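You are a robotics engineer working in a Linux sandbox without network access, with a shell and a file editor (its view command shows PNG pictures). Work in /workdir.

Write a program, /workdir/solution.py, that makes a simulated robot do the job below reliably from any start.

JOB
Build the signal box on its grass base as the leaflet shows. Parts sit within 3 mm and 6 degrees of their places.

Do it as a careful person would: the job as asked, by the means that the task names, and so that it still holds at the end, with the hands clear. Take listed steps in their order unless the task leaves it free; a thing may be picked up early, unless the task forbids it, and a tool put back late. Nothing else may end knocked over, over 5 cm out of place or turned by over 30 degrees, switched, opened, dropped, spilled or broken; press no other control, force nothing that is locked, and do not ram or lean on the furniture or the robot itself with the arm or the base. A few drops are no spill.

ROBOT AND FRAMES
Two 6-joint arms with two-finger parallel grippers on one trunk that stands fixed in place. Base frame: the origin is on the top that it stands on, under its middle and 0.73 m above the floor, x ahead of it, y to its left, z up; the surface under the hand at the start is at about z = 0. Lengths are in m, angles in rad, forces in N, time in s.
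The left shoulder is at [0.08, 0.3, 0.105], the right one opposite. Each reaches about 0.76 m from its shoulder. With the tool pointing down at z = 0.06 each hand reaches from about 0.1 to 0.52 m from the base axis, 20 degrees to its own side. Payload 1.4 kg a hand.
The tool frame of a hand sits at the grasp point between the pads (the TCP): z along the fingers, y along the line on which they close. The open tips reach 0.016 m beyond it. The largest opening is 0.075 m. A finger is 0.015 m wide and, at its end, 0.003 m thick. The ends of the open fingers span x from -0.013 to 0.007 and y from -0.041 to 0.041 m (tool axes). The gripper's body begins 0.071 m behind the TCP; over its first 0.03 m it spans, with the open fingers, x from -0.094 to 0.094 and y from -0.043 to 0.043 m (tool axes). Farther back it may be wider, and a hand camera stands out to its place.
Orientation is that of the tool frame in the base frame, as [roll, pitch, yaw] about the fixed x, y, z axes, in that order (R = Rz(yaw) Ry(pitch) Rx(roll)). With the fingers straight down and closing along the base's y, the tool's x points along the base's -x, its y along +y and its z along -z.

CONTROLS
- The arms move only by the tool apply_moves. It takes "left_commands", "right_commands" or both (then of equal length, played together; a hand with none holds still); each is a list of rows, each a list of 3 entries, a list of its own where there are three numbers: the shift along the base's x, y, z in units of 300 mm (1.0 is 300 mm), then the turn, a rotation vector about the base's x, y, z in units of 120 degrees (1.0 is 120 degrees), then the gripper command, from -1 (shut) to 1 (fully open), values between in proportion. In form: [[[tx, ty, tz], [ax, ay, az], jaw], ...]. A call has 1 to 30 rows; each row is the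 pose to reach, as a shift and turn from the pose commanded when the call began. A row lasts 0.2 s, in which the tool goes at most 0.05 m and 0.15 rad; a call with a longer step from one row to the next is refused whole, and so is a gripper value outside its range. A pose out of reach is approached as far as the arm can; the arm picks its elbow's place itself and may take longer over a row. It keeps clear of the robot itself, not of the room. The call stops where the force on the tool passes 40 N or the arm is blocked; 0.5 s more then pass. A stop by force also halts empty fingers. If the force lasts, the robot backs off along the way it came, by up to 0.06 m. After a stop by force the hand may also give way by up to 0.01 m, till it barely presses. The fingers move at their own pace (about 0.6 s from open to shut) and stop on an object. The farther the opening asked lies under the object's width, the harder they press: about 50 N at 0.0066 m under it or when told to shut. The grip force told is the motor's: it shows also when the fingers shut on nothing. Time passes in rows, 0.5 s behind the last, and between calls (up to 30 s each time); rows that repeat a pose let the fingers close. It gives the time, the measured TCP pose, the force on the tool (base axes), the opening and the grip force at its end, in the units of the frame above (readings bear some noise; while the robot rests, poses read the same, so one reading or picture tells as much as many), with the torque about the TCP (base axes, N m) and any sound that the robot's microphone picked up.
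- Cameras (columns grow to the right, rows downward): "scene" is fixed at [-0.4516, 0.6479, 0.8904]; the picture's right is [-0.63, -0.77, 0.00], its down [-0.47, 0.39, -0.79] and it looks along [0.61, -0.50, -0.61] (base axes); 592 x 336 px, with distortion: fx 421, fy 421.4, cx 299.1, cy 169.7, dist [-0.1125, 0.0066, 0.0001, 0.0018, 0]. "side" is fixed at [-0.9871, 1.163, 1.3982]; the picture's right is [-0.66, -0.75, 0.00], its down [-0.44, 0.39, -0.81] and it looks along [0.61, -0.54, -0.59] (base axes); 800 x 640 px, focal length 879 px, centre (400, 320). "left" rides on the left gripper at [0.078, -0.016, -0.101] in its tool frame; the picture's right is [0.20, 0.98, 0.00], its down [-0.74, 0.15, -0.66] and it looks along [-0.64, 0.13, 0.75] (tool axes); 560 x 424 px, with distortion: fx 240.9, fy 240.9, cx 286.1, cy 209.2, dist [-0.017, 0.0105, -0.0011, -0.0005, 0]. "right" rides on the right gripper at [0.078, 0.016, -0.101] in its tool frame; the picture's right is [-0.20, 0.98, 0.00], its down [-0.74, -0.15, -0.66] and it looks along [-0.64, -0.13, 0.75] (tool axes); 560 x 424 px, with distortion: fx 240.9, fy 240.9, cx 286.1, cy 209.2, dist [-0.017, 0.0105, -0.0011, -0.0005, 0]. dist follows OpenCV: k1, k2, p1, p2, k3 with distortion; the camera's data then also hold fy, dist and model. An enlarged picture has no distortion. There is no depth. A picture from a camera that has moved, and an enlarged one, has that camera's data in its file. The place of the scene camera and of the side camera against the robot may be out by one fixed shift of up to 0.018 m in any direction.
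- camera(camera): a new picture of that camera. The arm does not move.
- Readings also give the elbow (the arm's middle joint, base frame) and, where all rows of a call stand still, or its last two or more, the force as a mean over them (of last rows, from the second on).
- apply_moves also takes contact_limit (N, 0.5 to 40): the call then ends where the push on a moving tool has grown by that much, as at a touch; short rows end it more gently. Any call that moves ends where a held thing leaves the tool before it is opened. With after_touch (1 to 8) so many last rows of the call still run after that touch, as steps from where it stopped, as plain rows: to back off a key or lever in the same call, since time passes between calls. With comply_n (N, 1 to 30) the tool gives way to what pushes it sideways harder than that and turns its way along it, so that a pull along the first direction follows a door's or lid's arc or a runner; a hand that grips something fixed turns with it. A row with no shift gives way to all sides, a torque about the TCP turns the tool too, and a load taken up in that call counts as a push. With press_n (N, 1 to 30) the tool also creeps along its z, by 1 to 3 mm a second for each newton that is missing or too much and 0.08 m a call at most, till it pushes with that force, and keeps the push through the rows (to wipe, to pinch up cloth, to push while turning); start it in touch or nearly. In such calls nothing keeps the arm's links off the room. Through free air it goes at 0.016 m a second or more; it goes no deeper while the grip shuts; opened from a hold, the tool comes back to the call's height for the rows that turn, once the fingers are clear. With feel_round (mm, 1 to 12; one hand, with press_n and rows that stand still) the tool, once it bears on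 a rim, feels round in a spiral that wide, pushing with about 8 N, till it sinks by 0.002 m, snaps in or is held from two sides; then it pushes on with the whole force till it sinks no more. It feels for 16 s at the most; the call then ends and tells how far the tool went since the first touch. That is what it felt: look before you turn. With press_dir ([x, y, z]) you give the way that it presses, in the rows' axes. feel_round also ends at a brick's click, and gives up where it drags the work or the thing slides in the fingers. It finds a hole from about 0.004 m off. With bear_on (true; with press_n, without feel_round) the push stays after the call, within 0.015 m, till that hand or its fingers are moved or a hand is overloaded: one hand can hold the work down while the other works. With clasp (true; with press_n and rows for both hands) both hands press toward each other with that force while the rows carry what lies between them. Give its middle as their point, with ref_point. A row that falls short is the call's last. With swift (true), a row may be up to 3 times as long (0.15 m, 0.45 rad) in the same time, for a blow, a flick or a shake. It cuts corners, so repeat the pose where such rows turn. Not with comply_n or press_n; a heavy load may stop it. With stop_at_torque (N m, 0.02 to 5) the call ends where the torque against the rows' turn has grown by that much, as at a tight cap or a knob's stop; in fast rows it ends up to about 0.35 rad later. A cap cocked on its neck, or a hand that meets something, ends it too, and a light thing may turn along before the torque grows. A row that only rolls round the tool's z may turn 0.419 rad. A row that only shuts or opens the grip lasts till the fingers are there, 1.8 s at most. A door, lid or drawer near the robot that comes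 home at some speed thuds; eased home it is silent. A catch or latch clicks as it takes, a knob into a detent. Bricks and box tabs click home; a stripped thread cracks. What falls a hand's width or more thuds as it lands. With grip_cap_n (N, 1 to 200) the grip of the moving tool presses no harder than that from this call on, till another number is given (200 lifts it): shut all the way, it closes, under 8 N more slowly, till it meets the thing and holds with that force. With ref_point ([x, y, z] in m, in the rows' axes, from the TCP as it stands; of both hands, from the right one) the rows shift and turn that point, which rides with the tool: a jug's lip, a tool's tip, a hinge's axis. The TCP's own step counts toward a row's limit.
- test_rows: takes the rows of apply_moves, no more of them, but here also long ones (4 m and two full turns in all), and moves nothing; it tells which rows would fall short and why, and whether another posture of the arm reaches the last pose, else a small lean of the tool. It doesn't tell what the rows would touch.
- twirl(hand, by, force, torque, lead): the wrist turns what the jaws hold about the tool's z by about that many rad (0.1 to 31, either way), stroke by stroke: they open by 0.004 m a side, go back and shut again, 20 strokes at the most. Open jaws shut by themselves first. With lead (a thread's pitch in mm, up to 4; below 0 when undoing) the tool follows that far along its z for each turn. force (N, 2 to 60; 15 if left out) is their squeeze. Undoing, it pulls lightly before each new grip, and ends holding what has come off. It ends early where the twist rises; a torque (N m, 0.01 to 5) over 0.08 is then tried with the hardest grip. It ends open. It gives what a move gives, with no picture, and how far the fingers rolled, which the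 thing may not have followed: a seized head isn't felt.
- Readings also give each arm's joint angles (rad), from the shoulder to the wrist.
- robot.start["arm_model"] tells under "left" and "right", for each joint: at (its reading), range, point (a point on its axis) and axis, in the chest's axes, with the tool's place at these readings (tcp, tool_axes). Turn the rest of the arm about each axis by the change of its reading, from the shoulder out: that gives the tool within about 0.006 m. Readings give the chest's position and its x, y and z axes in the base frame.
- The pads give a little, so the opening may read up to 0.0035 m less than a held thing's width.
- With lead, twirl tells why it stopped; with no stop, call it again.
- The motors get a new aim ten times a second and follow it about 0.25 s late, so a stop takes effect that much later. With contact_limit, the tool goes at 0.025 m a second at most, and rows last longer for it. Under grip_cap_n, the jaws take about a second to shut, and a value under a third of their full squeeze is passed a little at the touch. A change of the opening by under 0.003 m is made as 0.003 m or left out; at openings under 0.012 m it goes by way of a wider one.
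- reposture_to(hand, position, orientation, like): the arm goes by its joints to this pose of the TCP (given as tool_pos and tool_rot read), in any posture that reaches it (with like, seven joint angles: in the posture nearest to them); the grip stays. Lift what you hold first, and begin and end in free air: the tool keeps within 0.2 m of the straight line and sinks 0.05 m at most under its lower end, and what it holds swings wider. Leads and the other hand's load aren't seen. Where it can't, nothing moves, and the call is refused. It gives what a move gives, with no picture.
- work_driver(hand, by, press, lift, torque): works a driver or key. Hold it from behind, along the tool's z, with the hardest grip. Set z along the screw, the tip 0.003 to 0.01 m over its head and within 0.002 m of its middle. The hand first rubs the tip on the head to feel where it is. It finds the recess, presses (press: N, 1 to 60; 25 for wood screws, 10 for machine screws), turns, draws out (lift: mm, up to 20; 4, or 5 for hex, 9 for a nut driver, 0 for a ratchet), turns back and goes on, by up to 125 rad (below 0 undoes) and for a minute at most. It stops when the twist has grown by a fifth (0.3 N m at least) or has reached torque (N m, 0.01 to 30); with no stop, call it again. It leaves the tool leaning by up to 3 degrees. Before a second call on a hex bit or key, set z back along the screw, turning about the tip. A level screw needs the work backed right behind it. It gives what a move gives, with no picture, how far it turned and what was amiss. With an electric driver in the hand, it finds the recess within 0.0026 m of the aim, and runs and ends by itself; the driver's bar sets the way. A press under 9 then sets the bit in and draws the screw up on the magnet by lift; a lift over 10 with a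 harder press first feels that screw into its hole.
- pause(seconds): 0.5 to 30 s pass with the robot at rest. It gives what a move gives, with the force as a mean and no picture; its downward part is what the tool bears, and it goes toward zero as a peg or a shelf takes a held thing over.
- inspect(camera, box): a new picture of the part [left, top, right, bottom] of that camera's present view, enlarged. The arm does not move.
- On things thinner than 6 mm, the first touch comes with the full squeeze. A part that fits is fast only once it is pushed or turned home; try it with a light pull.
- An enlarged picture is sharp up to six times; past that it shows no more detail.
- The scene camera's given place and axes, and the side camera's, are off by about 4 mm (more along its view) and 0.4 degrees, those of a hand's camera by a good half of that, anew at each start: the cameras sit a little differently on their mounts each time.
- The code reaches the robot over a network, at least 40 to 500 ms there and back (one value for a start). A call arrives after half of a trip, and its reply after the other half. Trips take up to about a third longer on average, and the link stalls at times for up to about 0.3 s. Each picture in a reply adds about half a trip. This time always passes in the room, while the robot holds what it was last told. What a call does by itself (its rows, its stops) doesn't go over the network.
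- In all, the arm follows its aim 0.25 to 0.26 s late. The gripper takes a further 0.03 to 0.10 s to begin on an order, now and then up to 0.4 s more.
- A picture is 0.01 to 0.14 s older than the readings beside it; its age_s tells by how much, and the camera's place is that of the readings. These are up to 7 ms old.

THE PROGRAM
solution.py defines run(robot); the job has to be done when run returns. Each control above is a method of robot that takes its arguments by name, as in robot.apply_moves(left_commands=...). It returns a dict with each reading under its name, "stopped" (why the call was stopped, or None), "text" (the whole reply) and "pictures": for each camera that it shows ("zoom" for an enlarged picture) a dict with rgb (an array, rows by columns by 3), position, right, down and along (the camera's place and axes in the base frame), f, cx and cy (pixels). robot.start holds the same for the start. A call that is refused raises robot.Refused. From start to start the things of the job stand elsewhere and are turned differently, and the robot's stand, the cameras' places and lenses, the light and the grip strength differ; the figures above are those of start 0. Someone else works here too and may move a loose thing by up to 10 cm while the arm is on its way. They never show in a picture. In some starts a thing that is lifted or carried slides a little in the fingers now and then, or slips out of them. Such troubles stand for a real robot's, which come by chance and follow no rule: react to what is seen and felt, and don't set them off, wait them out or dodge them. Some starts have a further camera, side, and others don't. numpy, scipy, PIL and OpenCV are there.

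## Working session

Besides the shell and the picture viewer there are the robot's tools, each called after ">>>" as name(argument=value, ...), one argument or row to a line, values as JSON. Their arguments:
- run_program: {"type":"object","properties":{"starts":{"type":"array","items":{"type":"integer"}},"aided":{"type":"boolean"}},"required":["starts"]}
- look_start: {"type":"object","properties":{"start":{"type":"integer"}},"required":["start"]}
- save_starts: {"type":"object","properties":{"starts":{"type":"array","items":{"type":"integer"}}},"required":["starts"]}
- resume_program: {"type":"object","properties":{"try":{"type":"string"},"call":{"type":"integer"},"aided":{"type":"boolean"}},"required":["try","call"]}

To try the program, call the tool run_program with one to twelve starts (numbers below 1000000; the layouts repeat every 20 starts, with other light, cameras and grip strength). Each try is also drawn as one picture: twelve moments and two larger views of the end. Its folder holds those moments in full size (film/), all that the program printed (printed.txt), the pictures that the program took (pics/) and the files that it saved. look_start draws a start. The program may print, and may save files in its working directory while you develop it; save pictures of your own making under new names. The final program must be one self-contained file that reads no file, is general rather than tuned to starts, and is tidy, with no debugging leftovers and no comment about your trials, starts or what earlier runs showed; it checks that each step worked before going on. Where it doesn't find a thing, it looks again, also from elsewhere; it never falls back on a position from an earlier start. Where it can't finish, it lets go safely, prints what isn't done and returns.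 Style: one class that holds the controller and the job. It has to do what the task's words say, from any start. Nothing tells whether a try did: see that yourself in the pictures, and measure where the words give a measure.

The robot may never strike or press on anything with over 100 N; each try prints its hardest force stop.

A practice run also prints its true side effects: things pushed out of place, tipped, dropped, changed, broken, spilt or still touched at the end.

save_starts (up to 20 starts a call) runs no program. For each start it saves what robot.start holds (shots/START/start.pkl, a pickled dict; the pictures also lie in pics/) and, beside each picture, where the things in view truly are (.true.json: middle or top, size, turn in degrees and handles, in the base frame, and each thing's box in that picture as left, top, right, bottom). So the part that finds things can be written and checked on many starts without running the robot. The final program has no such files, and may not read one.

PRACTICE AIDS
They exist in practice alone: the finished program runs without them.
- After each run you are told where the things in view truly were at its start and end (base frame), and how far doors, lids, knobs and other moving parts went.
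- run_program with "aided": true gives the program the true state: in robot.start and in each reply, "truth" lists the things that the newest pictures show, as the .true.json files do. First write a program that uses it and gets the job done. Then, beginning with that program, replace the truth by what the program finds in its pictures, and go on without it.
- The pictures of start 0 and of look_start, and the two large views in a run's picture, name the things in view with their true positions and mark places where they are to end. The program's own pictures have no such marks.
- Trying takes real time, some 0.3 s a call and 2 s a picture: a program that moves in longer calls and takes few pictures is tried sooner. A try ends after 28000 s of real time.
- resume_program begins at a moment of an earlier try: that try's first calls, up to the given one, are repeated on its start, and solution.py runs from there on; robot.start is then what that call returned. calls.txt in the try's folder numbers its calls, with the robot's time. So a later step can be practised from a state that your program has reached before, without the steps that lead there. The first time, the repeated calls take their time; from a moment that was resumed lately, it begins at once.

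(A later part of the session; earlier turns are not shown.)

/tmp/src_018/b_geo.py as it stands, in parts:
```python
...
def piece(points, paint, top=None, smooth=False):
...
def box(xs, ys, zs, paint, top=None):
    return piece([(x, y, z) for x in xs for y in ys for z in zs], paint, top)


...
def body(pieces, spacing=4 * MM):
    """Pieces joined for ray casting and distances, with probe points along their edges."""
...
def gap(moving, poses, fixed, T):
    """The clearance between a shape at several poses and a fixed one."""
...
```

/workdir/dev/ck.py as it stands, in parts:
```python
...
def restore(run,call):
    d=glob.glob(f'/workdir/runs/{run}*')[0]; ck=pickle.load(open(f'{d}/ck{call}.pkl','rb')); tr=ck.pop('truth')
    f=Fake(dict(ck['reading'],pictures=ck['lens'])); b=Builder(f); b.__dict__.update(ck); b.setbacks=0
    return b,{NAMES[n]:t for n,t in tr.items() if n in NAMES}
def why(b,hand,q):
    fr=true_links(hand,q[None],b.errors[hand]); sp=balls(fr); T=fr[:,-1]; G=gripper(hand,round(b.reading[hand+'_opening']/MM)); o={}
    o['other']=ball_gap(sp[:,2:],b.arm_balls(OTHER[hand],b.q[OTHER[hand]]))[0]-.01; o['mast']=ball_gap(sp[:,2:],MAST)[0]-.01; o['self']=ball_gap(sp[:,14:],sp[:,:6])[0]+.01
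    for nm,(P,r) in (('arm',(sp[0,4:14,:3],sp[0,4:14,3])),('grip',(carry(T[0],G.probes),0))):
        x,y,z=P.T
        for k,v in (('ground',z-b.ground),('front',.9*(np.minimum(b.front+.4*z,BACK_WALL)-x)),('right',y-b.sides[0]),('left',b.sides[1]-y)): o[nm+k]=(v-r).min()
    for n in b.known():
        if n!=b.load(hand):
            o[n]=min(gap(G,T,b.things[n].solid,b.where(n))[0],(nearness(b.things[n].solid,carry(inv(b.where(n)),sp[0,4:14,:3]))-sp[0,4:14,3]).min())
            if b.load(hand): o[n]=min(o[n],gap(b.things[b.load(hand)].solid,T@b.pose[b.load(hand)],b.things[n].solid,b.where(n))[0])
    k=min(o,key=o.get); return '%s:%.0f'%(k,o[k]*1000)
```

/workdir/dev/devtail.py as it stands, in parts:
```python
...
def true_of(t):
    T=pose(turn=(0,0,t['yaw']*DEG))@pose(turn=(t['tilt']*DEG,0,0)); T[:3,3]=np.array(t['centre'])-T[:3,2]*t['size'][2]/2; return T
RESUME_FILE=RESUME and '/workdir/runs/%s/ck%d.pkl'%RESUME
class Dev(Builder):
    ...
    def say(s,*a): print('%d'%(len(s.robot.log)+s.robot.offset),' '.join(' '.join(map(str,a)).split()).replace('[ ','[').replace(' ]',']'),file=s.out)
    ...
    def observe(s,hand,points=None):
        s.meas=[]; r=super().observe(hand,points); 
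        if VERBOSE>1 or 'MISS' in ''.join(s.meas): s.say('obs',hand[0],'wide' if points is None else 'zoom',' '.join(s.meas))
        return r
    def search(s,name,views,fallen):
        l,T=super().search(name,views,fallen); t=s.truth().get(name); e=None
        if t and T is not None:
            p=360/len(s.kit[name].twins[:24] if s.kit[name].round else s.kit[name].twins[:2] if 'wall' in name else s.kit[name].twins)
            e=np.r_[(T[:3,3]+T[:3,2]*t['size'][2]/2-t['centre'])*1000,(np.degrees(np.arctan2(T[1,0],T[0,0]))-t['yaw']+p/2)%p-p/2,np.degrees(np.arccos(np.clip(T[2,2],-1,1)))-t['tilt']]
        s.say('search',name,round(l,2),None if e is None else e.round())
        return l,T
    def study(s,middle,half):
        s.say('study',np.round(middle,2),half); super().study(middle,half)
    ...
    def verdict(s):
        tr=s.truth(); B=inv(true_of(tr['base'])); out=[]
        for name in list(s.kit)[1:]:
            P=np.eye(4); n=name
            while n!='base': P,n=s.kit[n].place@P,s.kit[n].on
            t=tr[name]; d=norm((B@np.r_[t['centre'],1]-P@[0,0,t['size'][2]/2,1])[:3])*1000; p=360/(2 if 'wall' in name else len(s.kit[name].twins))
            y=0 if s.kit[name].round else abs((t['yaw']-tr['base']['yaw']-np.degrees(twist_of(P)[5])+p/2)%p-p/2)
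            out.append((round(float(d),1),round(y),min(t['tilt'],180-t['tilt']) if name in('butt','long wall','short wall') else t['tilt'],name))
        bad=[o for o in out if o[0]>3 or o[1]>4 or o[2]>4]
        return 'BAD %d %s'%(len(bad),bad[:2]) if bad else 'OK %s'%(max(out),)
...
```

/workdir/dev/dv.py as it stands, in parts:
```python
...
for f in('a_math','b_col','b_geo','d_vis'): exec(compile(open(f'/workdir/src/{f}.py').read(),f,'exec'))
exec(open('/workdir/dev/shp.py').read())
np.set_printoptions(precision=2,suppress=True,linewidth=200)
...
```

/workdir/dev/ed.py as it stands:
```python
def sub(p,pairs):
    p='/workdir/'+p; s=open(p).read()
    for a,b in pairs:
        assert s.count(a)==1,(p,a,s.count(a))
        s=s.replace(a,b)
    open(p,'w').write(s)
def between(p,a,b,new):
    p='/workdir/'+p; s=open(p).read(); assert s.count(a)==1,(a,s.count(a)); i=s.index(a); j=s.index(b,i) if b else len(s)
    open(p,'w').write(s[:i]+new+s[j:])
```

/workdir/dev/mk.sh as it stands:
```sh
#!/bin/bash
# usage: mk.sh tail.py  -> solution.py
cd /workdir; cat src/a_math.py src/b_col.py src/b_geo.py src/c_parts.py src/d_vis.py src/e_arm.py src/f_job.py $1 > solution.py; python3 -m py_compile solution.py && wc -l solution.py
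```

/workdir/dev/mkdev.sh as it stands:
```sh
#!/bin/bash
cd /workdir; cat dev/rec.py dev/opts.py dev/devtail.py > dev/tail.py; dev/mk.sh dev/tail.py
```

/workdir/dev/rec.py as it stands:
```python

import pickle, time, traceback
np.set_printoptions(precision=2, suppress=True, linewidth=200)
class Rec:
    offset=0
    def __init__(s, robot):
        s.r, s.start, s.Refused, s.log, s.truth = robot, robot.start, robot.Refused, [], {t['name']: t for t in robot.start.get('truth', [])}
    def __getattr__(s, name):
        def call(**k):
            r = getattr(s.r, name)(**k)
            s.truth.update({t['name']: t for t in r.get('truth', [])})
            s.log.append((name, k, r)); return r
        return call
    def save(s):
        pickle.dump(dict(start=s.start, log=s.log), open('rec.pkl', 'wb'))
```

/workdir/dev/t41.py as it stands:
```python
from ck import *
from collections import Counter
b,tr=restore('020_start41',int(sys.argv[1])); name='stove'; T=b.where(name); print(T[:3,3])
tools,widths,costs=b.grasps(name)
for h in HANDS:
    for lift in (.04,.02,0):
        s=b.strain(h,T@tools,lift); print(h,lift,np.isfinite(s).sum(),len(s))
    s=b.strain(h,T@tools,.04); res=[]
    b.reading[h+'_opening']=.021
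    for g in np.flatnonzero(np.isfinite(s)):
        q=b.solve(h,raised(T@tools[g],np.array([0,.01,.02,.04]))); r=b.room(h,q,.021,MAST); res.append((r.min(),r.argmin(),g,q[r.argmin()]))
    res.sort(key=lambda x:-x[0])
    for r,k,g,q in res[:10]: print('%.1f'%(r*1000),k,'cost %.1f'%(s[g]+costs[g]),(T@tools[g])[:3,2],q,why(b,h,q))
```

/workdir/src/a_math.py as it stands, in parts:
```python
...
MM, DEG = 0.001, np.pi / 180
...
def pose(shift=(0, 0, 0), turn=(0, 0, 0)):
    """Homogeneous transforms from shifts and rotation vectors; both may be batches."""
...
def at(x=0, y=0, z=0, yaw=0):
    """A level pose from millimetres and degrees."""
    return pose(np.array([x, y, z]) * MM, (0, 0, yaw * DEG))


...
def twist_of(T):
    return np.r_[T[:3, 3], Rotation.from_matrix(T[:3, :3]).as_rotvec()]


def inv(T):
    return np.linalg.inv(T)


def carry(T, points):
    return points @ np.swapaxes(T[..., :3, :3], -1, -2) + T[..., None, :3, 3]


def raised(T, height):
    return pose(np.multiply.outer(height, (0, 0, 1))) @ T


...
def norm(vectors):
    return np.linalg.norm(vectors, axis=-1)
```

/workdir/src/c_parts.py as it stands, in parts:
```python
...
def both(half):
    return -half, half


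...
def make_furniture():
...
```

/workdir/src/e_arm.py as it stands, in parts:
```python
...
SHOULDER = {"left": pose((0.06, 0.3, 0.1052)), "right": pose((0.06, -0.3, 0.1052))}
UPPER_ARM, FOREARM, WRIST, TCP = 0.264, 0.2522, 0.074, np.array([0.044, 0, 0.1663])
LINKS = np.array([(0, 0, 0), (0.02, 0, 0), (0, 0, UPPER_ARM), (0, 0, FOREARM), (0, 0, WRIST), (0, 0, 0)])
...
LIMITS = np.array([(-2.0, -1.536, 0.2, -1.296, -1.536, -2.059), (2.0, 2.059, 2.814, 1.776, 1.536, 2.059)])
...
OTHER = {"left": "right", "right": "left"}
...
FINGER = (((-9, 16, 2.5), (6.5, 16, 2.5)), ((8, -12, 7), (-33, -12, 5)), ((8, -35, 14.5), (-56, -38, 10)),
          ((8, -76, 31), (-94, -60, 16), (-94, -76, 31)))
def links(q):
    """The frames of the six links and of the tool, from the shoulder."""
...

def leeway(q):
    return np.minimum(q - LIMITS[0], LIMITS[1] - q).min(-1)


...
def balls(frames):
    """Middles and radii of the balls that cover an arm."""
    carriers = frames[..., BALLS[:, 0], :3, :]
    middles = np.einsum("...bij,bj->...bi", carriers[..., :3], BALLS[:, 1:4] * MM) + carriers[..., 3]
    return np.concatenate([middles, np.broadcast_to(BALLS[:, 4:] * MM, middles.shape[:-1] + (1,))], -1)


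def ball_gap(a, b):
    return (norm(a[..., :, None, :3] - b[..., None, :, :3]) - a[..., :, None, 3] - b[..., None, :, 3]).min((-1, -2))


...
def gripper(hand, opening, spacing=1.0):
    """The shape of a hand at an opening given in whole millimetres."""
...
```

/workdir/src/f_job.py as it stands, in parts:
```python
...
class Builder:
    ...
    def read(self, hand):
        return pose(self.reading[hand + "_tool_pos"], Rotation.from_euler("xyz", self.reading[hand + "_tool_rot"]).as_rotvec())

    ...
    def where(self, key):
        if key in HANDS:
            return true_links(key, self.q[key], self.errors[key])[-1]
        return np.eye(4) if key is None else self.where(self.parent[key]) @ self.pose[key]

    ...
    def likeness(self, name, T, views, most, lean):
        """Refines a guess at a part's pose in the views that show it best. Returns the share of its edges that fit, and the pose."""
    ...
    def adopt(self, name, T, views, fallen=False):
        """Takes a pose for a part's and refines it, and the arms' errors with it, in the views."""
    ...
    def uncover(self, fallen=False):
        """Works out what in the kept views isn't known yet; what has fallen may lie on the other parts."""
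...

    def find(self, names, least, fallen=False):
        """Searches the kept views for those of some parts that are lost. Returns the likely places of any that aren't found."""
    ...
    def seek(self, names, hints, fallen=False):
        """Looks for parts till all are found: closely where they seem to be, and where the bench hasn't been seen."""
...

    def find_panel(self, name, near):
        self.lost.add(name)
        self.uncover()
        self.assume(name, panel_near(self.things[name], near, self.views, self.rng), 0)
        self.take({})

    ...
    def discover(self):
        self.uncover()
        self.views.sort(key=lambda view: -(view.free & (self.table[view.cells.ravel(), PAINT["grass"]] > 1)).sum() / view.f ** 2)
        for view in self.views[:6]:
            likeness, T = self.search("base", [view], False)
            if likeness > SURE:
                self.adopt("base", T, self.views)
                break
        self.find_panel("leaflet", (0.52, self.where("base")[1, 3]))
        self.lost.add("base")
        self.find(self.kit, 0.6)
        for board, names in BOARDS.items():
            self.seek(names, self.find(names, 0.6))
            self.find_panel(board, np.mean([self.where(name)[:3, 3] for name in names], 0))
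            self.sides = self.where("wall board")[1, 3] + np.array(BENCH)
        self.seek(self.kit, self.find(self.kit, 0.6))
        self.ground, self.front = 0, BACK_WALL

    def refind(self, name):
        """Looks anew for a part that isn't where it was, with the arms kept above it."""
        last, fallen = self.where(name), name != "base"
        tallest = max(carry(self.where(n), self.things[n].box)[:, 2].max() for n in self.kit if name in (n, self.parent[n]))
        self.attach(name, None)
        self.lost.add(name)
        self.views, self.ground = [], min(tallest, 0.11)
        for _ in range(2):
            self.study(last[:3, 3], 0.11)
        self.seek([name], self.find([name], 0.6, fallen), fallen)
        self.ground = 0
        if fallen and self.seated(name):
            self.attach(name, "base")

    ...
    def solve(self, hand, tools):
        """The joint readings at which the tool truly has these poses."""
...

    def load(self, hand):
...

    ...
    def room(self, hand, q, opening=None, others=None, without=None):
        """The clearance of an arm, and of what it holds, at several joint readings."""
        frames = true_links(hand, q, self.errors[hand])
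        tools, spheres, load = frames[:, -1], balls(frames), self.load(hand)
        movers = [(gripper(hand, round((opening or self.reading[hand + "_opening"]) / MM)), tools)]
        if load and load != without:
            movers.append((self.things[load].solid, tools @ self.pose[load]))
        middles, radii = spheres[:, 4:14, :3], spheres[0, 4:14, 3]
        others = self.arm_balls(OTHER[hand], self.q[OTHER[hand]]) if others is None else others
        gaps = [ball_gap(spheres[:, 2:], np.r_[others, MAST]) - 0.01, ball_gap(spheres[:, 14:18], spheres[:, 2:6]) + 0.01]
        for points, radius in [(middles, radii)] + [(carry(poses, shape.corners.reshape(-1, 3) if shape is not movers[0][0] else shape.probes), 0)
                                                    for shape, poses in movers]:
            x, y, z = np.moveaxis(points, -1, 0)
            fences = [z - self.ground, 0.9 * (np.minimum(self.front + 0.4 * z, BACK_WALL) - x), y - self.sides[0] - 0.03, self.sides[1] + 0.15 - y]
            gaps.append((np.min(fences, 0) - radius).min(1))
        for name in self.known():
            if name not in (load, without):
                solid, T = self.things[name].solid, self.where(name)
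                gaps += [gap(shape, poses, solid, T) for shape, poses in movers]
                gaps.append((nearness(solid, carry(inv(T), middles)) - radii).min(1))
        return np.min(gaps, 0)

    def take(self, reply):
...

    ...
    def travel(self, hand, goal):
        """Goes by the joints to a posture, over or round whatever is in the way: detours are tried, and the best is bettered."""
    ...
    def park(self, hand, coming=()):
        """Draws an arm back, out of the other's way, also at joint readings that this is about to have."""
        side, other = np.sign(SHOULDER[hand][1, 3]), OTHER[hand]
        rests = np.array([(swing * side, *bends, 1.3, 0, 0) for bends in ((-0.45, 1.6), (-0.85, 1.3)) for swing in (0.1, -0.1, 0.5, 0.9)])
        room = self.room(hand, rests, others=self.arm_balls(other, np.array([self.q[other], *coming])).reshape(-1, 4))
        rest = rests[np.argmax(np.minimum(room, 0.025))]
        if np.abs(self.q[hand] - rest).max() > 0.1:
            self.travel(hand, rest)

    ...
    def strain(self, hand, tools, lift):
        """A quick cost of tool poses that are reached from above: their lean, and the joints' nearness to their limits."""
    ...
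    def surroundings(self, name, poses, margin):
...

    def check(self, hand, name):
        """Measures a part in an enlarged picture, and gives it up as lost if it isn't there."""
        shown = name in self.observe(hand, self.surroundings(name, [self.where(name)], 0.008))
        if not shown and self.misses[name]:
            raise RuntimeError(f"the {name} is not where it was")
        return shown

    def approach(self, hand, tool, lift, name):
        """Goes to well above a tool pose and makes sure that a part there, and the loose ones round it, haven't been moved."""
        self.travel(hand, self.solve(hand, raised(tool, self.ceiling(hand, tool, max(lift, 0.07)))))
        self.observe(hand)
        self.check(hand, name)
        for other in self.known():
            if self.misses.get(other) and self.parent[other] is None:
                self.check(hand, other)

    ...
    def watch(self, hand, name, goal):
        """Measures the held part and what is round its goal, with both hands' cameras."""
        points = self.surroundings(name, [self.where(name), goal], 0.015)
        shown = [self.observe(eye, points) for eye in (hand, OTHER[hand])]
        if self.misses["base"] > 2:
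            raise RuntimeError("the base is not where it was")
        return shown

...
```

```bash
cd /workdir/dev && cat > /tmp/e.py <<'EOF'
import sys; sys.path.insert(0,'/workdir/dev')
from ed import *
F='src/f_job.py'
sub('src/e_arm.py',[('''def leeway(q):
    return np.minimum(q - LIMITS[0], LIMITS[1] - q).min(-1)
''','''def outreach(q):
    """How far the wrist is in front of the shoulder's upright axis; near it, the arm may swing round either way."""
    return LINKS[1, 0] + np.sin(np.cumsum(q[..., 1:4], -1)) @ (UPPER_ARM, FOREARM, WRIST)


def leeway(q):
    return np.minimum(np.minimum(q - LIMITS[0], LIMITS[1] - q).min(-1), 4 * (outreach(q) - 0.06))
'''),('''MAST = ''','''CAMERA_BODY = {"left": np.array([(0.076, -0.027, -0.118)]), "right": np.array([(0.076, 0.027, -0.118)])}
MAST = ''')])
sub(F,[('''ball_gap(spheres[:, 14:18], spheres[:, 2:6]) + 0.01]''','''ball_gap(spheres[:, 14:17], spheres[:, 2:6]) + 0.01,
                norm(carry(tools, CAMERA_BODY[hand]) - spheres[:, 2:6, :3]).min(1) - 0.064, outreach(q) - 0.04]'''),
('((-0.45, 1.6), (-0.85, 1.3))','((-0.45, 1.6), (-0.7, 1.5))'),
('''        shown = name in self.observe(hand, self.surroundings(name, [self.where(name)], 0.008))
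        if not shown and self.misses[name]:
            raise RuntimeError(f"the {name} is not where it was")
        return shown
''','''        misses = self.misses[name]
        shown = name in self.observe(hand, self.surroundings(name, [self.where(name)], 0.008))
        if self.misses[name] > misses or misses and needed and not shown:
            raise RuntimeError(f"the {name} is not where it was")
'''),('def check(self, hand, name):','def check(self, hand, name, needed=True):'),('self.check(hand, other)','self.check(hand, other, needed=False)'),
('''        shown = [self.observe(eye, points) for eye in (hand, OTHER[hand])]
        if self.misses["base"] > 2:
''','''        shown = [self.observe(eye, points) for eye in (OTHER[hand], hand)]
        if self.misses["base"] and "base" not in map(self.parent.get, sum(shown, [])):
'''),
('''        self.seek(self.kit, self.find(self.kit, 0.6))
''','''        self.seek(self.kit, self.find(self.kit, 0.6))
        if self.where("butt")[2, 2] < 0.5:
            self.tell_ends("butt")
'''),
('''        self.seek([name], self.find([name], 0.6, fallen), fallen)
''','''        self.seek([name], self.find([name], 0.6, fallen), fallen)
        if name == "butt":
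            self.tell_ends(name)
'''),
('''    def find_panel(self, name, near):''','''    def tell_ends(self, name):
        """Finds out, by close looks from all round, which way round a part is whose ends differ by no more than a chamfer."""
        thing, self.views = self.things[name], []
        for _ in range(3):
            self.study(carry(self.where(name), thing.middle[None])[0], 0.02)
        self.lost.add(name)
        self.uncover()
        ways = [self.likeness(name, self.where(name) @ turn, self.views, 6, 2) for turn in (np.eye(4), thing.half_turns[0])]
        self.adopt(name, max(ways, key=lambda way: way[0])[1], self.views, fallen=True)
        self.take({})

    def find_panel(self, name, near):'''),
])
sub('dev/devtail.py',[("min(t['tilt'],180-t['tilt']) if name in('butt','long wall','short wall') else t['tilt']","t['tilt']"),
("    def study(s,middle,half):","""    def tell_ends(s,name):
        L=s.likeness; out=[]
        def l(*a): r=L(*a); out.append(round(r[0],3)); return r
        s.likeness=l; super().tell_ends(name); del s.likeness; s.say('ends',out)
    def study(s,middle,half):""")])
EOF
python3 /tmp/e.py; python3 t41.py 281 2>&1 | tail -32 | cut -c1-150 | head -12
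```

```text
[0.1  0.36 0.  ]
left 0.04 383 4608
left 0.02 401 4608
left 0 401 4608
-6.0 2 cost 1.7 [ 0.16 -0.59 -0.79] [ 1.53  0.09  2.18  1.51 -0.2  -0.28] self:-14
-6.1 1 cost 2.3 [-0. -0. -1.] [ 1.14 -0.64  2.37  1.42 -0.01 -0.46] self:-28
-6.1 1 cost 1.6 [ 0.   -0.38 -0.92] [ 1.31 -0.15  2.24  1.44 -0.11 -0.28] self:-27
-6.1 1 cost 2.3 [ 0.   -0.13 -0.99] [ 1.22 -0.48  2.32  1.42 -0.06 -0.39] self:-27
-6.2 1 cost 2.0 [ 0.   -0.5  -0.87] [ 1.33  0.01  2.19  1.46 -0.13 -0.25] self:-23
-6.2 1 cost 2.5 [ 0.   -0.26 -0.97] [ 1.27 -0.31  2.28  1.43 -0.09 -0.33] self:-28
-6.2 2 cost 1.2 [ 0.   -0.26 -0.97] [ 1.27 -0.33  2.26  1.47 -0.09 -0.33] self:-26
-6.2 1 cost 2.7 [ 0.   -0.61 -0.79] [ 1.35  0.16  2.14  1.5  -0.15 -0.21] self:-17
```

```bash
cd /workdir/dev && cat > /tmp/e.py <<'EOF'
import sys; sys.path.insert(0,'/workdir/dev')
from ed import *
sub('dev/ck.py',[("o['self']=ball_gap(sp[:,14:],sp[:,:6])[0]+.01","o['self']=ball_gap(sp[:,14:17],sp[:,2:6])[0]+.01; o['cam']=norm(carry(T,CAMERA_BODY[hand])-sp[:,2:6,:3]).min()-.064; o['out']=outreach(q)-.04"),
("k=min(o,key=o.get); return '%s:%.0f'%(k,o[k]*1000)","return ' '.join('%s:%.0f'%(k,o[k]*1000) for k in sorted(o,key=o.get)[:3])")])
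EOF
python3 /tmp/e.py; python3 t41.py 281 2>&1 | tail -32 | cut -c1-150 | head -12; python3 - <<'EOF'
import pickle
ck=pickle.load(open('/workdir/runs/020_start41/ck281.pkl','rb')); print(ck['errors']['left'][:6], ck['pose']['stove'][:3,3])
EOF
```

```text
[0.1  0.36 0.  ]
left 0.04 383 4608
left 0.02 401 4608
left 0 401 4608
-6.0 2 cost 1.7 [ 0.16 -0.59 -0.79] [ 1.53  0.09  2.18  1.51 -0.2  -0.28] feet:-6 stove:3 wall board:14
-6.1 1 cost 2.3 [-0. -0. -1.] [ 1.14 -0.64  2.37  1.42 -0.01 -0.46] feet:-6 stove:3 self:12
-6.1 1 cost 1.6 [ 0.   -0.38 -0.92] [ 1.31 -0.15  2.24  1.44 -0.11 -0.28] feet:-6 stove:3 wall board:12
-6.1 1 cost 2.3 [ 0.   -0.13 -0.99] [ 1.22 -0.48  2.32  1.42 -0.06 -0.39] feet:-6 stove:3 wall board:13
-6.2 1 cost 2.0 [ 0.   -0.5  -0.87] [ 1.33  0.01  2.19  1.46 -0.13 -0.25] feet:-6 stove:3 wall board:12
-6.2 1 cost 2.5 [ 0.   -0.26 -0.97] [ 1.27 -0.31  2.28  1.43 -0.09 -0.33] feet:-6 stove:3 cam:12
-6.2 2 cost 1.2 [ 0.   -0.26 -0.97] [ 1.27 -0.33  2.26  1.47 -0.09 -0.33] feet:-6 stove:5 cam:13
-6.2 1 cost 2.7 [ 0.   -0.61 -0.79] [ 1.35  0.16  2.14  1.5  -0.15 -0.21] feet:-6 stove:3 wall board:11
[-0.00179016 -0.0024225   0.00151362 -0.00133556 -0.01860837 -0.00171117] [0.10433539 0.35660741 0.00110766]
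```

```bash
cd /workdir/dev && cp opts.py opts_main.py && cat > opts.py <<'EOF'
CHEAT=False; VERBOSE=True; RESUME=('020_start41',281); TRACE=()
def rows_to(b,hand,qs):
    start=b.read(hand); P=SHOULDER[hand]@links(qs)[:,-1]
    return [[((T[:3,3]-start[:3,3])/.3).tolist(),(twist_of(T@inv(start))[3:]/(120*DEG)).tolist(),2*.024/.075-1] for T in P]
def main(b):
    h='left'; name='stove'; T=b.where(name); b.park('right'); b.jaw[h]=.024
    b.travel(h,np.array([0.9,-0.2,1.7,1.5,0,-0.4]))
    tools,widths,costs=b.grasps(name); s=b.strain(h,T@tools,.04); res=[]
    for g in np.flatnonzero(np.isfinite(s)):
        q=b.solve(h,raised(T@tools[g],np.array([.07,.04,.03,.02,.01,.005,0]))); res.append((b.room(h,q[1:],.024,MAST).min(),g,q))
    res.sort(key=lambda x:-x[0]); out=[]
    for r,g,q in res[:260]:
        if leeway(q[0])<0: q=q[1:]
        rep=b.robot.test_rows(left_commands=rows_to(b,h,np.r_[np.linspace(b.q[h],q[0],8)[1:],q[1:]])); out.append((r,g,q,rep['text']))
    pickle.dump(out,open('self.pkl','wb'))
EOF
./mkdev.sh
```

```text
1823 solution.py
```

>>> resume_program(
  try="runs/020_start41",
  call=281,
  aided=true,
)

```text
start 41: the program ran to its end; ended at 800 s after 263 calls; force stops 0; side effects: none; picture: runs/021_start41/film.png
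truly, at the start (base frame, m): signal box base middle [0.282, 0.075, 0.035], turned -5.0 degrees; brick staircase middle [0.354, -0.253, 0.047], turned -90.0 degrees; window wall middle [0.339, 0.437, 0.035], turned -90.0 degrees; long plain wall middle [0.392, 0.437, 0.035], turned -90.0 degrees; door wall middle [0.364, 0.343, 0.035], turned 0.0 degrees; short plain wall middle [0.364, 0.293, 0.035], turned 0.0 degrees; cabin floor middle [0.212, 0.427, 0.025], turned -87.0 degrees; lever frame middle [0.262, 0.307, 0.023], turned -96.0 degrees; iron stove middle [0.105, 0.356, 0.017], turned 1.0 degrees; glazed cabin middle [0.346, -0.106, 0.03], turned 141.0 degrees; slate roof middle [0.202, -0.089, 0.028], turned 90.0 degrees; brick chimney middle [0.45, -0.269, 0.019], turned 180.0 degrees; water butt middle [0.138, -0.195, 0.021], turned 64.0 degrees; signal box roof board middle [0.284, -0.165, 0.013], turned -90.0 degrees; signal box wall board middle [0.284, 0.385, 0.013], turned -90.0 degrees; green plug middle [0.214, 0.854, 0.007], turned -90.0 degrees
truly, at the end (base frame, m): signal box base middle [0.282, 0.075, 0.035], turned -5.0 degrees; brick staircase middle [0.36, 0.059, 0.055], turned -5.0 degrees; window wall middle [0.279, 0.044, 0.043], turned 174.0 degrees; long plain wall middle [0.285, 0.106, 0.043], turned 175.0 degrees; door wall middle [0.227, 0.081, 0.043], turned -96.0 degrees; short plain wall middle [0.337, 0.069, 0.043], turned -96.0 degrees; cabin floor middle [0.282, 0.075, 0.082], turned -5.0 degrees; lever frame middle [0.262, 0.307, 0.023], turned -96.0 degrees; iron stove middle [0.105, 0.356, 0.017], turned 1.0 degrees; glazed cabin middle [0.346, -0.106, 0.03], turned 141.0 degrees; slate roof middle [0.202, -0.089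, 0.028], turned 90.0 degrees; brick chimney middle [0.45, -0.269, 0.019], turned 180.0 degrees; water butt middle [0.198, 0.061, 0.029], turned -90.0 degrees; signal box wall board middle [0.284, 0.385, 0.013], turned -90.0 degrees; signal box roof board middle [0.284, -0.165, 0.013], turned -90.0 degrees; green plug middle [0.214, 0.854, 0.007], turned -90.0 degrees
cpu 1 BAD 5 [(353.3, 0, 0, 'stove'), (258.1, 89, 0, 'levers')] []
```

```bash
cd /workdir/dev && cat > t43.py <<'EOF'
from ck import *
import re
b,tr=restore('020_start41',281); D=pickle.load(open(glob.glob('/workdir/runs/021*/self.pkl')[0],'rb')); tools,widths,costs=b.grasps('stove'); T=b.where('stove'); b.reading['left_opening']=.024
n=0; from collections import Counter; C=Counter()
for i,(r,g,q,text) in enumerate(D):
    m=re.search(r"fall short: row ([\d, ]+) \(row \d+: ([^;]*); short by ([\d.]+)",text); C[(m[1],m[2][:28]) if m else 'ok']+=1
    if not m and n<22 or i<8: n+=not m; print('%.0f'%(r*1000),'z %.0f'%((T@tools[g])[2,3]*1000),(T@tools[g])[:3,2],q[-1],why(b,'left',q[-1]),(m[1],m[3]) if m else 'ok')
print(C.most_common(10))
EOF
python3 t43.py 2>&1 | tail -40 | cut -c1-700
```

```text
-7 z 26 [-0.53 -0.31 -0.79] [0.67 0.22 2.11 1.48 0.06 0.08] cam:-8 feet:-6 wall board:2 ('7, 8, 9, 10, 11, 12', '0.013')
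-7 z 20 [ 0.16 -0.59 -0.79] [ 1.53  0.15  2.21  1.41 -0.2  -0.28] feet:-4 wall board:1 gripground:2 ('7, 8, 9, 10, 11, 12, 13', '0.003')
-8 z 21 [ 0.25 -0.43 -0.87] [ 1.67 -0.06  2.31  1.37 -0.22 -0.41] feet:-8 gripground:2 stove:4 ('7, 8, 9, 10, 11, 12, 13', '0.004')
-8 z 25 [ 0.   -0.26 -0.97] [ 1.27 -0.29  2.32  1.36 -0.09 -0.33] feet:-7 stove:4 gripground:7 ('7, 8, 9, 10, 11, 12, 13', '0.01')
-8 z 28 [-0. -0. -1.] [ 1.14 -0.63  2.4   1.38 -0.01 -0.46] feet:-7 stove:4 wall board:10 ('7, 8, 9, 10, 11, 12, 13', '0.015')
-8 z 25 [ 0.   -0.38 -0.92] [ 1.31 -0.12  2.27  1.38 -0.11 -0.28] feet:-7 stove:4 gripground:6 ('7, 8, 9, 10, 11, 12, 13', '0.007')
-8 z 28 [ 0.   -0.13 -0.99] [ 1.22 -0.46  2.36  1.37 -0.06 -0.38] feet:-7 stove:4 wall board:10 ('7, 8, 9, 10, 11, 12, 13', '0.012')
-8 z 24 [ 0.   -0.5  -0.87] [ 1.34  0.03  2.21  1.41 -0.13 -0.25] feet:-7 stove:4 gripground:6 ('7, 8, 9, 10, 11, 12, 13', '0.006')
[(('7, 8, 9, 10, 11, 12, 13', 'the arm would meet the robot'), 161), (('6, 7, 8, 9, 10, 11, 12, 13', 'the arm would meet the robot'), 47), (('8, 9, 10, 11, 12, 13', 'the arm would meet the robot'), 14), (('6, 7, 8, 9, 10, 11, 12', 'the arm would meet the robot'), 13), (('7, 8, 9, 10, 11, 12', 'the arm would meet the robot'), 8), (('5, 6, 7, 8, 9, 10, 11, 12, 13', 'the arm would meet the robot'), 8), (('4, 5, 6, 7, 8, 9, 10, 11, 12', 'the arm would meet the robot'), 6), (('4, 5, 6, 7, 8, 9, 10, 11, 12, 13', 'the arm would meet the robot'), 2), (('5, 6, 7, 8, 9, 10, 11, 12', 'the arm would meet the robot'), 1)]
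```

```bash
cd /workdir/dev && cat >> t43.py <<'EOF'
print('-----')
C=Counter(re.sub(r'[-\d.]+(, )?','',re.sub(r'\s+',' ',t)) for r,g,q,t in D)
for k,v in C.most_common(8): print(v,k)
print(D[1][3]); print(D[4][3])
qs=np.array([q[-1] for r,g,q,t in D]); print(qs.min(0),qs.max(0))
EOF
python3 t43.py 2>&1 | sed -n '/-----/,$p' | cut -c1-700
```

```text
-----
234 left hand would fall short: row  (row : the arm would meet the robot's body; short by  m and  rad; no clear posture reaches the last pose from here)
26 left hand would fall short: row  (row : the arm would meet the robot's body; short by  m and  rad; no clear posture reaches the last pose from here; it does with the tool turned by [] rad about the base axes)
left hand would fall short: row 7, 8, 9, 10, 11, 12, 13 (row 7: the arm would meet the robot's body; short by 0.003 m and 0.035 rad; no clear posture reaches the last pose from here)
left hand would fall short: row 7, 8, 9, 10, 11, 12, 13 (row 7: the arm would meet the robot's body; short by 0.015 m and 0.035 rad; no clear posture reaches the last pose from here)
[-0.73 -0.99  2.09  1.32 -0.39 -1.83] [1.96 0.24 2.55 1.59 0.3  1.78]
```

```bash
cd /workdir/dev && cat > opts.py <<'EOF'
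CHEAT=False; VERBOSE=True; RESUME=('020_start41',281); TRACE=()
def rows_to(b,hand,qs):
    start=b.read(hand); P=SHOULDER[hand]@links(qs)[:,-1]
    return [[((T[:3,3]-start[:3,3])/.3).tolist(),(twist_of(T@inv(start))[3:]/(120*DEG)).tolist(),2*.021/.075-1] for T in P]
def main(b):
    h='left'; b.park('right'); b.jaw[h]=.021
    b.travel(h,np.array([0.9,0.4,1.6,1.5,0,0])); rng=np.random.default_rng(1); out=[]; G=gripper(h,21)
    while len(out)<1200:
        p=np.array([.105,.356,rng.uniform(.005,.03)]) if len(out)%2 else np.r_[np.array([.06,.3])+rng.uniform(.06,.13)*np.array([np.cos(a:=rng.uniform(-1.5,1.5)),np.sin(a)]),rng.uniform(.003,.06)]
        R=Rotation.from_euler('ZYZ',rng.uniform((0,95,0),(360,180,360)),degrees=True)
        T=pose(p,R.as_rotvec())@at(z=-16); q=b.solve(h,T)
        if leeway(q)<.02 or carry(T,G.probes)[:,2].min()<0: continue
        if gap(G,T[None],b.things['feet'].solid,np.eye(4))[0]<-.012: continue
        rep=b.robot.test_rows(left_commands=rows_to(b,h,np.linspace(b.q[h],q,7)[1:])); out.append((q,T,rep['text']))
    pickle.dump(out,open('self.pkl','wb'))
EOF
./mkdev.sh
```

```text
1823 solution.py
```

>>> resume_program(
  try="runs/020_start41",
  call=281,
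  aided=false,
)

```text
start 41: the program ran to its end; ended at 1086 s after 1203 calls; force stops 0; side effects: none; picture: runs/022_start41/film.png
truly, at the start (base frame, m): signal box base middle [0.282, 0.075, 0.035], turned -5.0 degrees; brick staircase middle [0.354, -0.253, 0.047], turned -90.0 degrees; window wall middle [0.339, 0.437, 0.035], turned -90.0 degrees; long plain wall middle [0.392, 0.437, 0.035], turned -90.0 degrees; door wall middle [0.364, 0.343, 0.035], turned 0.0 degrees; short plain wall middle [0.364, 0.293, 0.035], turned 0.0 degrees; cabin floor middle [0.212, 0.427, 0.025], turned -87.0 degrees; lever frame middle [0.262, 0.307, 0.023], turned -96.0 degrees; iron stove middle [0.105, 0.356, 0.017], turned 1.0 degrees; glazed cabin middle [0.346, -0.106, 0.03], turned 141.0 degrees; slate roof middle [0.202, -0.089, 0.028], turned 90.0 degrees; brick chimney middle [0.45, -0.269, 0.019], turned 180.0 degrees; water butt middle [0.138, -0.195, 0.021], turned 64.0 degrees; signal box roof board middle [0.284, -0.165, 0.013], turned -90.0 degrees; signal box wall board middle [0.284, 0.385, 0.013], turned -90.0 degrees; green plug middle [0.214, 0.854, 0.007], turned -90.0 degrees
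truly, at the end (base frame, m): signal box base middle [0.282, 0.075, 0.035], turned -5.0 degrees; brick staircase middle [0.36, 0.059, 0.055], turned -5.0 degrees; window wall middle [0.279, 0.044, 0.043], turned 174.0 degrees; long plain wall middle [0.285, 0.106, 0.043], turned 175.0 degrees; door wall middle [0.227, 0.081, 0.043], turned -96.0 degrees; short plain wall middle [0.337, 0.069, 0.043], turned -96.0 degrees; cabin floor middle [0.282, 0.075, 0.082], turned -5.0 degrees; lever frame middle [0.262, 0.307, 0.023], turned -96.0 degrees; iron stove middle [0.105, 0.356, 0.017], turned 1.0 degrees; glazed cabin middle [0.346, -0.106, 0.03], turned 141.0 degrees; slate roof middle [0.202, -0.089, 0.028], turned 90.0 degrees; brick chimney middle [0.45, -0.269, 0.019], turned 180.0 degrees; water butt middle [0.198, 0.061, 0.029], turned -90.0 degrees; signal box wall board middle [0.284, 0.385, 0.013], turned -90.0 degrees; signal box roof board middle [0.284, -0.165, 0.013], turned -90.0 degrees; green plug middle [0.214, 0.854, 0.007], turned -90.0 degrees
cpu 4 BAD 5 [(353.3, 0, 0, 'stove'), (258.1, 89, 0, 'levers')] []
```

```bash
cd /workdir/dev && cat > t44.py <<'EOF'
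from lib import *
import re
from collections import Counter
D=pickle.load(open(glob.glob('/workdir/runs/022*/self.pkl')[0],'rb'))
print(Counter(re.sub(r'[-\d.]+(, )?','',re.sub(r'\s+',' ',t))[:200] for q,T,t in D).most_common(8))
q=np.array([d[0] for d in D]); ok=np.array(['no clear posture' not in d[2] for d in D]); T=SHOULDER['left']@links(q)[:,-1]
pickle.dump((q,ok),open('/tmp/selfdata.pkl','wb'))
st=np.arange(len(D))%2==1; print(ok.mean(),ok[st].mean())
tip=carry(T,np.array([[0,0,.016]]))[:,0]
for i in sorted(np.flatnonzero(st&ok),key=lambda i:abs(T[i,2,1]))[:22]: print('tipz %.0f'%(tip[i,2]*1000),'y.z %.2f'%T[i,2,1],'z',T[i,:3,2],q[i])
EOF
python3 t44.py 2>&1 | cut -c1-1200
```

```text
[("left hand would fall short: row  (row : the arm would meet the robot's body; short by  m and  rad; no clear posture reaches the last pose from here)", 660), ('every row is in reach', 326), ("left hand would fall short: row  (row : the arm would meet the robot's body; short by  m and  rad; no clear posture reaches the last pose from here; it does with the tool turned by [] rad about the ba", 210), ("left hand would fall short: row  (row : the arm would meet the robot's body; short by  m and  rad; another posture of the arm reaches the last pose)", 3), ("left hand would fall short: row  (row : the arm can't take that pose from this posture; short by  m and  rad; another posture of the arm reaches the last pose)", 1)]
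0.275 0.09833333333333333
tipz 20 y.z -0.07 z [-0.48 -0.5  -0.72] [ 0.8   0.33  2.04  1.54 -0.    0.09]
tipz 22 y.z 0.07 z [-0.5  -0.47 -0.73] [ 0.8   0.31  2.04  1.54  0.04 -0.07]
tipz 21 y.z -0.18 z [-0.5   0.01 -0.87] [ 0.2  -0.07  2.25  1.46  0.11  0.56]
tipz 30 y.z -0.19 z [-0.55 -0.47 -0.69] [ 0.7   0.34  2.02  1.59 -0.01  0.27]
tipz 19 y.z -0.22 z [-0.48 -0.14 -0.87] [ 0.39 -0.01  2.21  1.46  0.05  0.54]
tipz 26 y.z -0.22 z [-0.52 -0.48 -0.71] [ 0.72  0.32  2.03  1.57 -0.02  0.3 ]
tipz 13 y.z 0.25 z [-0.43 -0.46 -0.78] [ 0.9   0.25  2.09  1.49  0.06 -0.34]
tipz 19 y.z -0.29 z [-0.58  0.03 -0.82] [0.14 0.03 2.24 1.48 0.11 0.68]
tipz 10 y.z -0.31 z [-0.45 -0.06 -0.89] [ 0.24 -0.13  2.3   1.44  0.05  0.86]
tipz 9 y.z -0.34 z [-0.6   0.09 -0.79] [0.04 0.08 2.27 1.44 0.12 0.76]
tipz 7 y.z -0.34 z [-0.3  -0.25 -0.92] [ 0.53 -0.17  2.29  1.42 -0.06  0.91]
tipz 29 y.z -0.35 z [-0.65 -0.17 -0.74] [0.34 0.2  2.12 1.56 0.05 0.61]
tipz 15 y.z -0.38 z [-0.36 -0.52 -0.77] [ 0.81  0.22  2.09  1.5  -0.1   0.52]
tipz 8 y.z -0.39 z [-0.37 -0.19 -0.91] [ 0.38 -0.2   2.31  1.46 -0.03  1.12]
tipz 17 y.z -0.39 z [-0.24 -0.41 -0.88] [ 0.78 -0.04  2.19  1.47 -0.13  0.72]
tipz 6 y.z 0.40 z [-0.37  0.15 -0.92] [ 0.5  -0.32  2.34  1.39  0.31 -0.81]
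tipz 30 y.z -0.42 z [-0.5  -0.42 -0.75] [ 0.62  0.2   2.08  1.58 -0.05  0.63]
tipz 11 y.z -0.44 z [-0.39 -0.3  -0.87] [ 0.52 -0.06  2.24  1.47 -0.07  0.99]
tipz 21 y.z -0.44 z [-0.21 -0.41 -0.89] [ 0.74 -0.14  2.22  1.51 -0.16  1.01]
tipz 8 y.z 0.44 z [-0.42 -0.2  -0.88] [ 0.85 -0.08  2.23  1.44  0.19 -0.89]
tipz 18 y.z -0.45 z [-0.42 -0.35 -0.83] [ 0.57  0.04  2.17  1.51 -0.07  0.84]
tipz 10 y.z -0.46 z [-0.05 -0.45 -0.89] [ 0.93 -0.15  2.25  1.46 -0.23  1.02]
```

```bash
cd /workdir/dev && cat > t45.py <<'EOF'
from lib import *
q,ok=pickle.load(open('/tmp/selfdata.pkl','rb')); F=SHOULDER['left']@links(q); T=F[:,-1]; sp=balls(F); G=gripper('left',21); feet=make_furniture()['feet']
from scipy.optimize import differential_evolution
def P(pieces): return body(pieces,4*MM)
half=10.5
fing=P([piece([(x, s * (half + y), z) for x, z, thickness in a + b for y in (0, thickness)], "robot") for s in (1, -1) for a, b in zip(FINGER, FINGER[1:])])
bod=P([box((-97, 12), both(58), (-117, -60), "robot"),box((-78, -10), both(34), (-205, -117), "robot")])
f=gap(G,T,feet.solid,np.eye(4))*1000; c=(norm(carry(T,CAMERA_BODY['left'])-sp[:,2:6,:3]).min(1)-.064)*1000; s=(ball_gap(sp[:,14:17],sp[:,2:6])+.01)*1000
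m=np.min([f,c,s],0)
for lo in range(-12,40,4): k=(m>=lo)&(m<lo+4); print(lo,k.sum(),'%.2f'%ok[k].mean(),end=' | ')
print()
# parametric: balls on the gripper against column, shoulder motor, upper arm, plate hull
W=np.concatenate([carry(T,fing.probes),carry(T,bod.probes)],1); L1=carry(inv(F[:,0]),W); L2=carry(inv(F[:,1]),W); R1=inv(F[:,0])@T; R2=inv(F[:,1])@T
ff=gap(fing,T,feet.solid,np.eye(4))*1000; fb=gap(bod,T,feet.solid,np.eye(4))*1000
def terms(x):
    cam=x[:3][None]*MM; p1=carry(R1,cam)[:,0]*1000; p2=carry(R2,cam)[:,0]*1000
    arm=norm(p2-np.c_[0*p2[:,:2],p2[:,2].clip(x[3],260)])-x[4]
    col=norm(p1-np.c_[0*p1[:,:2]+(x[9],0),p1[:,2].clip(-100,x[5])])-x[6]
    return np.array([arm,col,ff-x[7],fb-x[8]])
def loss(x):
    m=terms(x).min(0); return np.logaddexp(0,-np.where(ok,1,-1)*m/2).mean()
r=differential_evolution(loss,[(50,120),(-50,10),(-150,-70),(-30,80),(40,100),(-40,60),(40,110),(-15,25),(-15,35),(-10,30)],seed=0,maxiter=150,popsize=12,tol=1e-4)
t=terms(r.x); m=t.min(0); print(r.x.round(1),r.fun,((m>0)!=ok).sum(),np.bincount(t.argmin(0)[~ok]))
for lo in range(-12,20,3): k=(m>=lo)&(m<lo+3); print(lo,k.sum(),'%.2f'%ok[k].mean(),end=' | ')
EOF
OMP_NUM_THREADS=1 python3 t45.py 2>&1 | tail | cut -c1-600
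```

```text
-12 104 0.01 | -8 177 0.10 | -4 312 0.11 | 0 120 0.25 | 4 63 0.48 | 8 48 0.77 | 12 35 0.69 | 16 45 0.80 | 20 29 0.93 | 24 32 1.00 | 28 20 1.00 | 32 10 1.00 | 36 15 1.00 | 
[  74.3  -19.3 -105.9    7.2   61.5  -37.8   76.5    3.2    8.5   22.1] 0.36515274569110245 144 [224  11 361 274]
-12 121 0.03 | -9 177 0.14 | -6 150 0.17 | -3 91 0.34 | 0 52 0.48 | 3 35 0.74 | 6 29 0.79 | 9 34 0.68 | 12 26 0.85 | 15 25 1.00 | 18 30 1.00 | 
```

```bash
cd /workdir/dev && cat > t46.py <<'EOF'
exec(open('t45.py').read().split('def loss')[0])
x=np.array([74.3,-19.3,-105.9,7.2,61.5,-37.8,76.5,3.2,8.5,22.1]); t=terms(x); m=t.min(0); tip=carry(T,np.array([[0,0,.016]]))[:,0]*1000
print('fails with margin')
for i in [i for i in np.argsort(-m) if not ok[i]][:18]: print(t[:,i].round(),tip[i].round(),T[i,:3,2],q[i])
print('ok without')
for i in [i for i in np.argsort(m) if ok[i]][:18]: print(t[:,i].round(),tip[i].round(),T[i,:3,2],q[i])
EOF
OMP_NUM_THREADS=1 python3 t46.py 2>&1 | tail -38 | cut -c1-200
```

```text
fails with margin
[30. 60. 24. 32.] [ 83. 189.  58.] [-0.03  0.01 -1.  ] [-1.17 -0.45  2.14  1.47 -0.03 -0.41]
[22. 89. 27. 42.] [ 96. 203.  53.] [ 0.09  0.65 -0.76] [-1.57  0.24  1.92  1.68  0.1   0.43]
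[81. 64. 14. 16.] [ 98. 387.  50.] [-0.73  0.1  -0.67] [ 0.59  0.01  2.07  1.75  0.51 -1.59]
[ 86. 108.  17.  13.] [ 75. 198.  53.] [-0.49  0.08 -0.87] [-0.64 -0.14  2.16  1.59 -0.22 -0.86]
[54. 73. 14. 13.] [ 79. 402.  47.] [ 0.07 -0.13 -0.99] [ 1.74 -0.39  2.18  1.49 -0.04 -0.67]
[53. 55. 16. 12.] [ 73. 178.  31.] [-0.09 -0.05 -0.99] [-1.68 -0.6   2.3   1.38 -0.08  1.18]
[68. 75. 22. 12.] [ 96. 408.  50.] [ 0.07 -0.09 -0.99] [ 1.04 -0.54  2.2   1.53 -0.1   1.28]
[31. 72. 11. 29.] [ 88. 360.  59.] [-0.36 -0.46 -0.81] [ 1.12  0.02  2.06  1.68  0.12 -0.5 ]
[40. 69. 11. 16.] [ 87. 378.  54.] [-0.11 -0.27 -0.96] [ 1.41 -0.28  2.13  1.58  0.06 -0.59]
[ 97. 108.  11.  15.] [ 77. 202.  42.] [-0.57  0.11 -0.81] [-0.56 -0.03  2.18  1.58 -0.21 -1.  ]
[35. 40. 14. 10.] [ 81. 192.  35.] [-0.28  0.03 -0.96] [-1.3  -0.42  2.21  1.46 -0.26  1.07]
[13. 51. 10. 24.] [ 87. 229.  55.] [ 0.11  0.31 -0.95] [-1.36 -0.3   2.14  1.58  0.17 -0.43]
[126. 119.  16.  10.] [ 70. 186.  26.] [ 0.14  0.39 -0.91] [-1.88 -0.21  2.18  1.6   0.01  1.91]
[20. 58. 10. 23.] [ 91. 380.  49.] [ 0.   -0.24 -0.97] [ 1.45 -0.3   2.15  1.53 -0.03 -0.36]
[115. 109.   9.  10.] [ 97. 424.  17.] [ 0.08 -0.01 -1.  ] [ 1.75 -0.58  2.38  1.37 -0.08 -1.58]
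[112. 102.   9.  22.] [ 80. 412.  27.] [-0.24 -0.19 -0.95] [ 1.44 -0.34  2.2   1.51  0.21 -1.57]
[16. 65.  9. 42.] [ 77. 206.  29.] [ 0.07  0.64 -0.77] [-1.64  0.28  1.98  1.58  0.03  0.42]
[19. 16.  9. 29.] [112. 209.  40.] [ 0.65  0.33 -0.69] [-1.82  0.05  2.13  1.57  0.58 -0.83]
ok without
[ 16.  51. -10.   6.] [100. 242.  26.] [-0.6  -0.25 -0.76] [-0.    0.09  2.24  1.48 -0.25 -0.29]
[ 24.  44.  13. -10.] [138. 374.  14.] [-0.13  0.44 -0.89] [-0.33 -0.36  2.45  1.34  0.38  0.74]
[24. 43. -9.  3.] [102. 354.   9.] [-0.6   0.09 -0.79] [0.04 0.08 2.27 1.44 0.12 0.76]
[34. 17. -9.  2.] [104. 354.  13.] [-0.53  0.35 -0.77] [ 0.17 -0.08  2.28  1.48  0.46 -1.06]
[47. 50. -9. -4.] [104. 353.   8.] [-0.37 -0.19 -0.91] [ 0.38 -0.2   2.31  1.46 -0.03  1.12]
[27. 42. -9. -3.] [103. 353.  10.] [-0.45 -0.06 -0.89] [ 0.24 -0.13  2.3   1.44  0.05  0.86]
[16. 46. -8.  3.] [103. 354.  19.] [-0.58  0.03 -0.82] [0.14 0.03 2.24 1.48 0.11 0.68]
[86. 81. -8. 10.] [102. 354.  13.] [-0.71 -0.05 -0.7 ] [0.11 0.15 2.22 1.57 0.03 1.4 ]
[69. 37. -8.  0.] [103. 354.  14.] [-0.65  0.45 -0.61] [ 0.06  0.1   2.24  1.59  0.52 -1.55]
[64. 69. 13. -8.] [153. 254.  56.] [-0.01 -0.19 -0.98] [-0.59 -0.8   2.26  1.58 -0.16  1.45]
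[28. 14. -8. 13.] [104. 354.  11.] [-0.56  0.32 -0.77] [ 0.19 -0.02  2.27  1.46  0.43 -0.92]
[34. 22. -8. 10.] [105. 354.  12.] [-0.54  0.23 -0.81] [ 0.31 -0.08  2.26  1.46  0.4  -0.95]
[31. 28. 17. -8.] [146. 338.  58.] [ 0.34 -0.5  -0.79] [ 1.1  -0.42  2.2   1.72 -0.56  1.58]
[ 97. 104.  18.  -8.] [142. 405.  45.] [ 0.3   0.14 -0.94] [ 1.71 -0.79  2.41  1.42 -0.32 -1.2 ]
[50. 66. -8. 10.] [103. 354.  22.] [-0.68 -0.06 -0.73] [0.17 0.15 2.18 1.55 0.05 0.98]
[23. 15. -8.  4.] [106. 354.   6.] [-0.37  0.15 -0.92] [ 0.5  -0.32  2.34  1.39  0.31 -0.81]
[121. 103.  -8.   4.] [103. 354.  17.] [-0.78 -0.1  -0.61] [0.17 0.16 2.19 1.7  0.03 1.99]
[30. 15. -8. 19.] [103. 354.  15.] [-0.64  0.4  -0.66] [ 0.08  0.16  2.21  1.51  0.47 -0.94]
```

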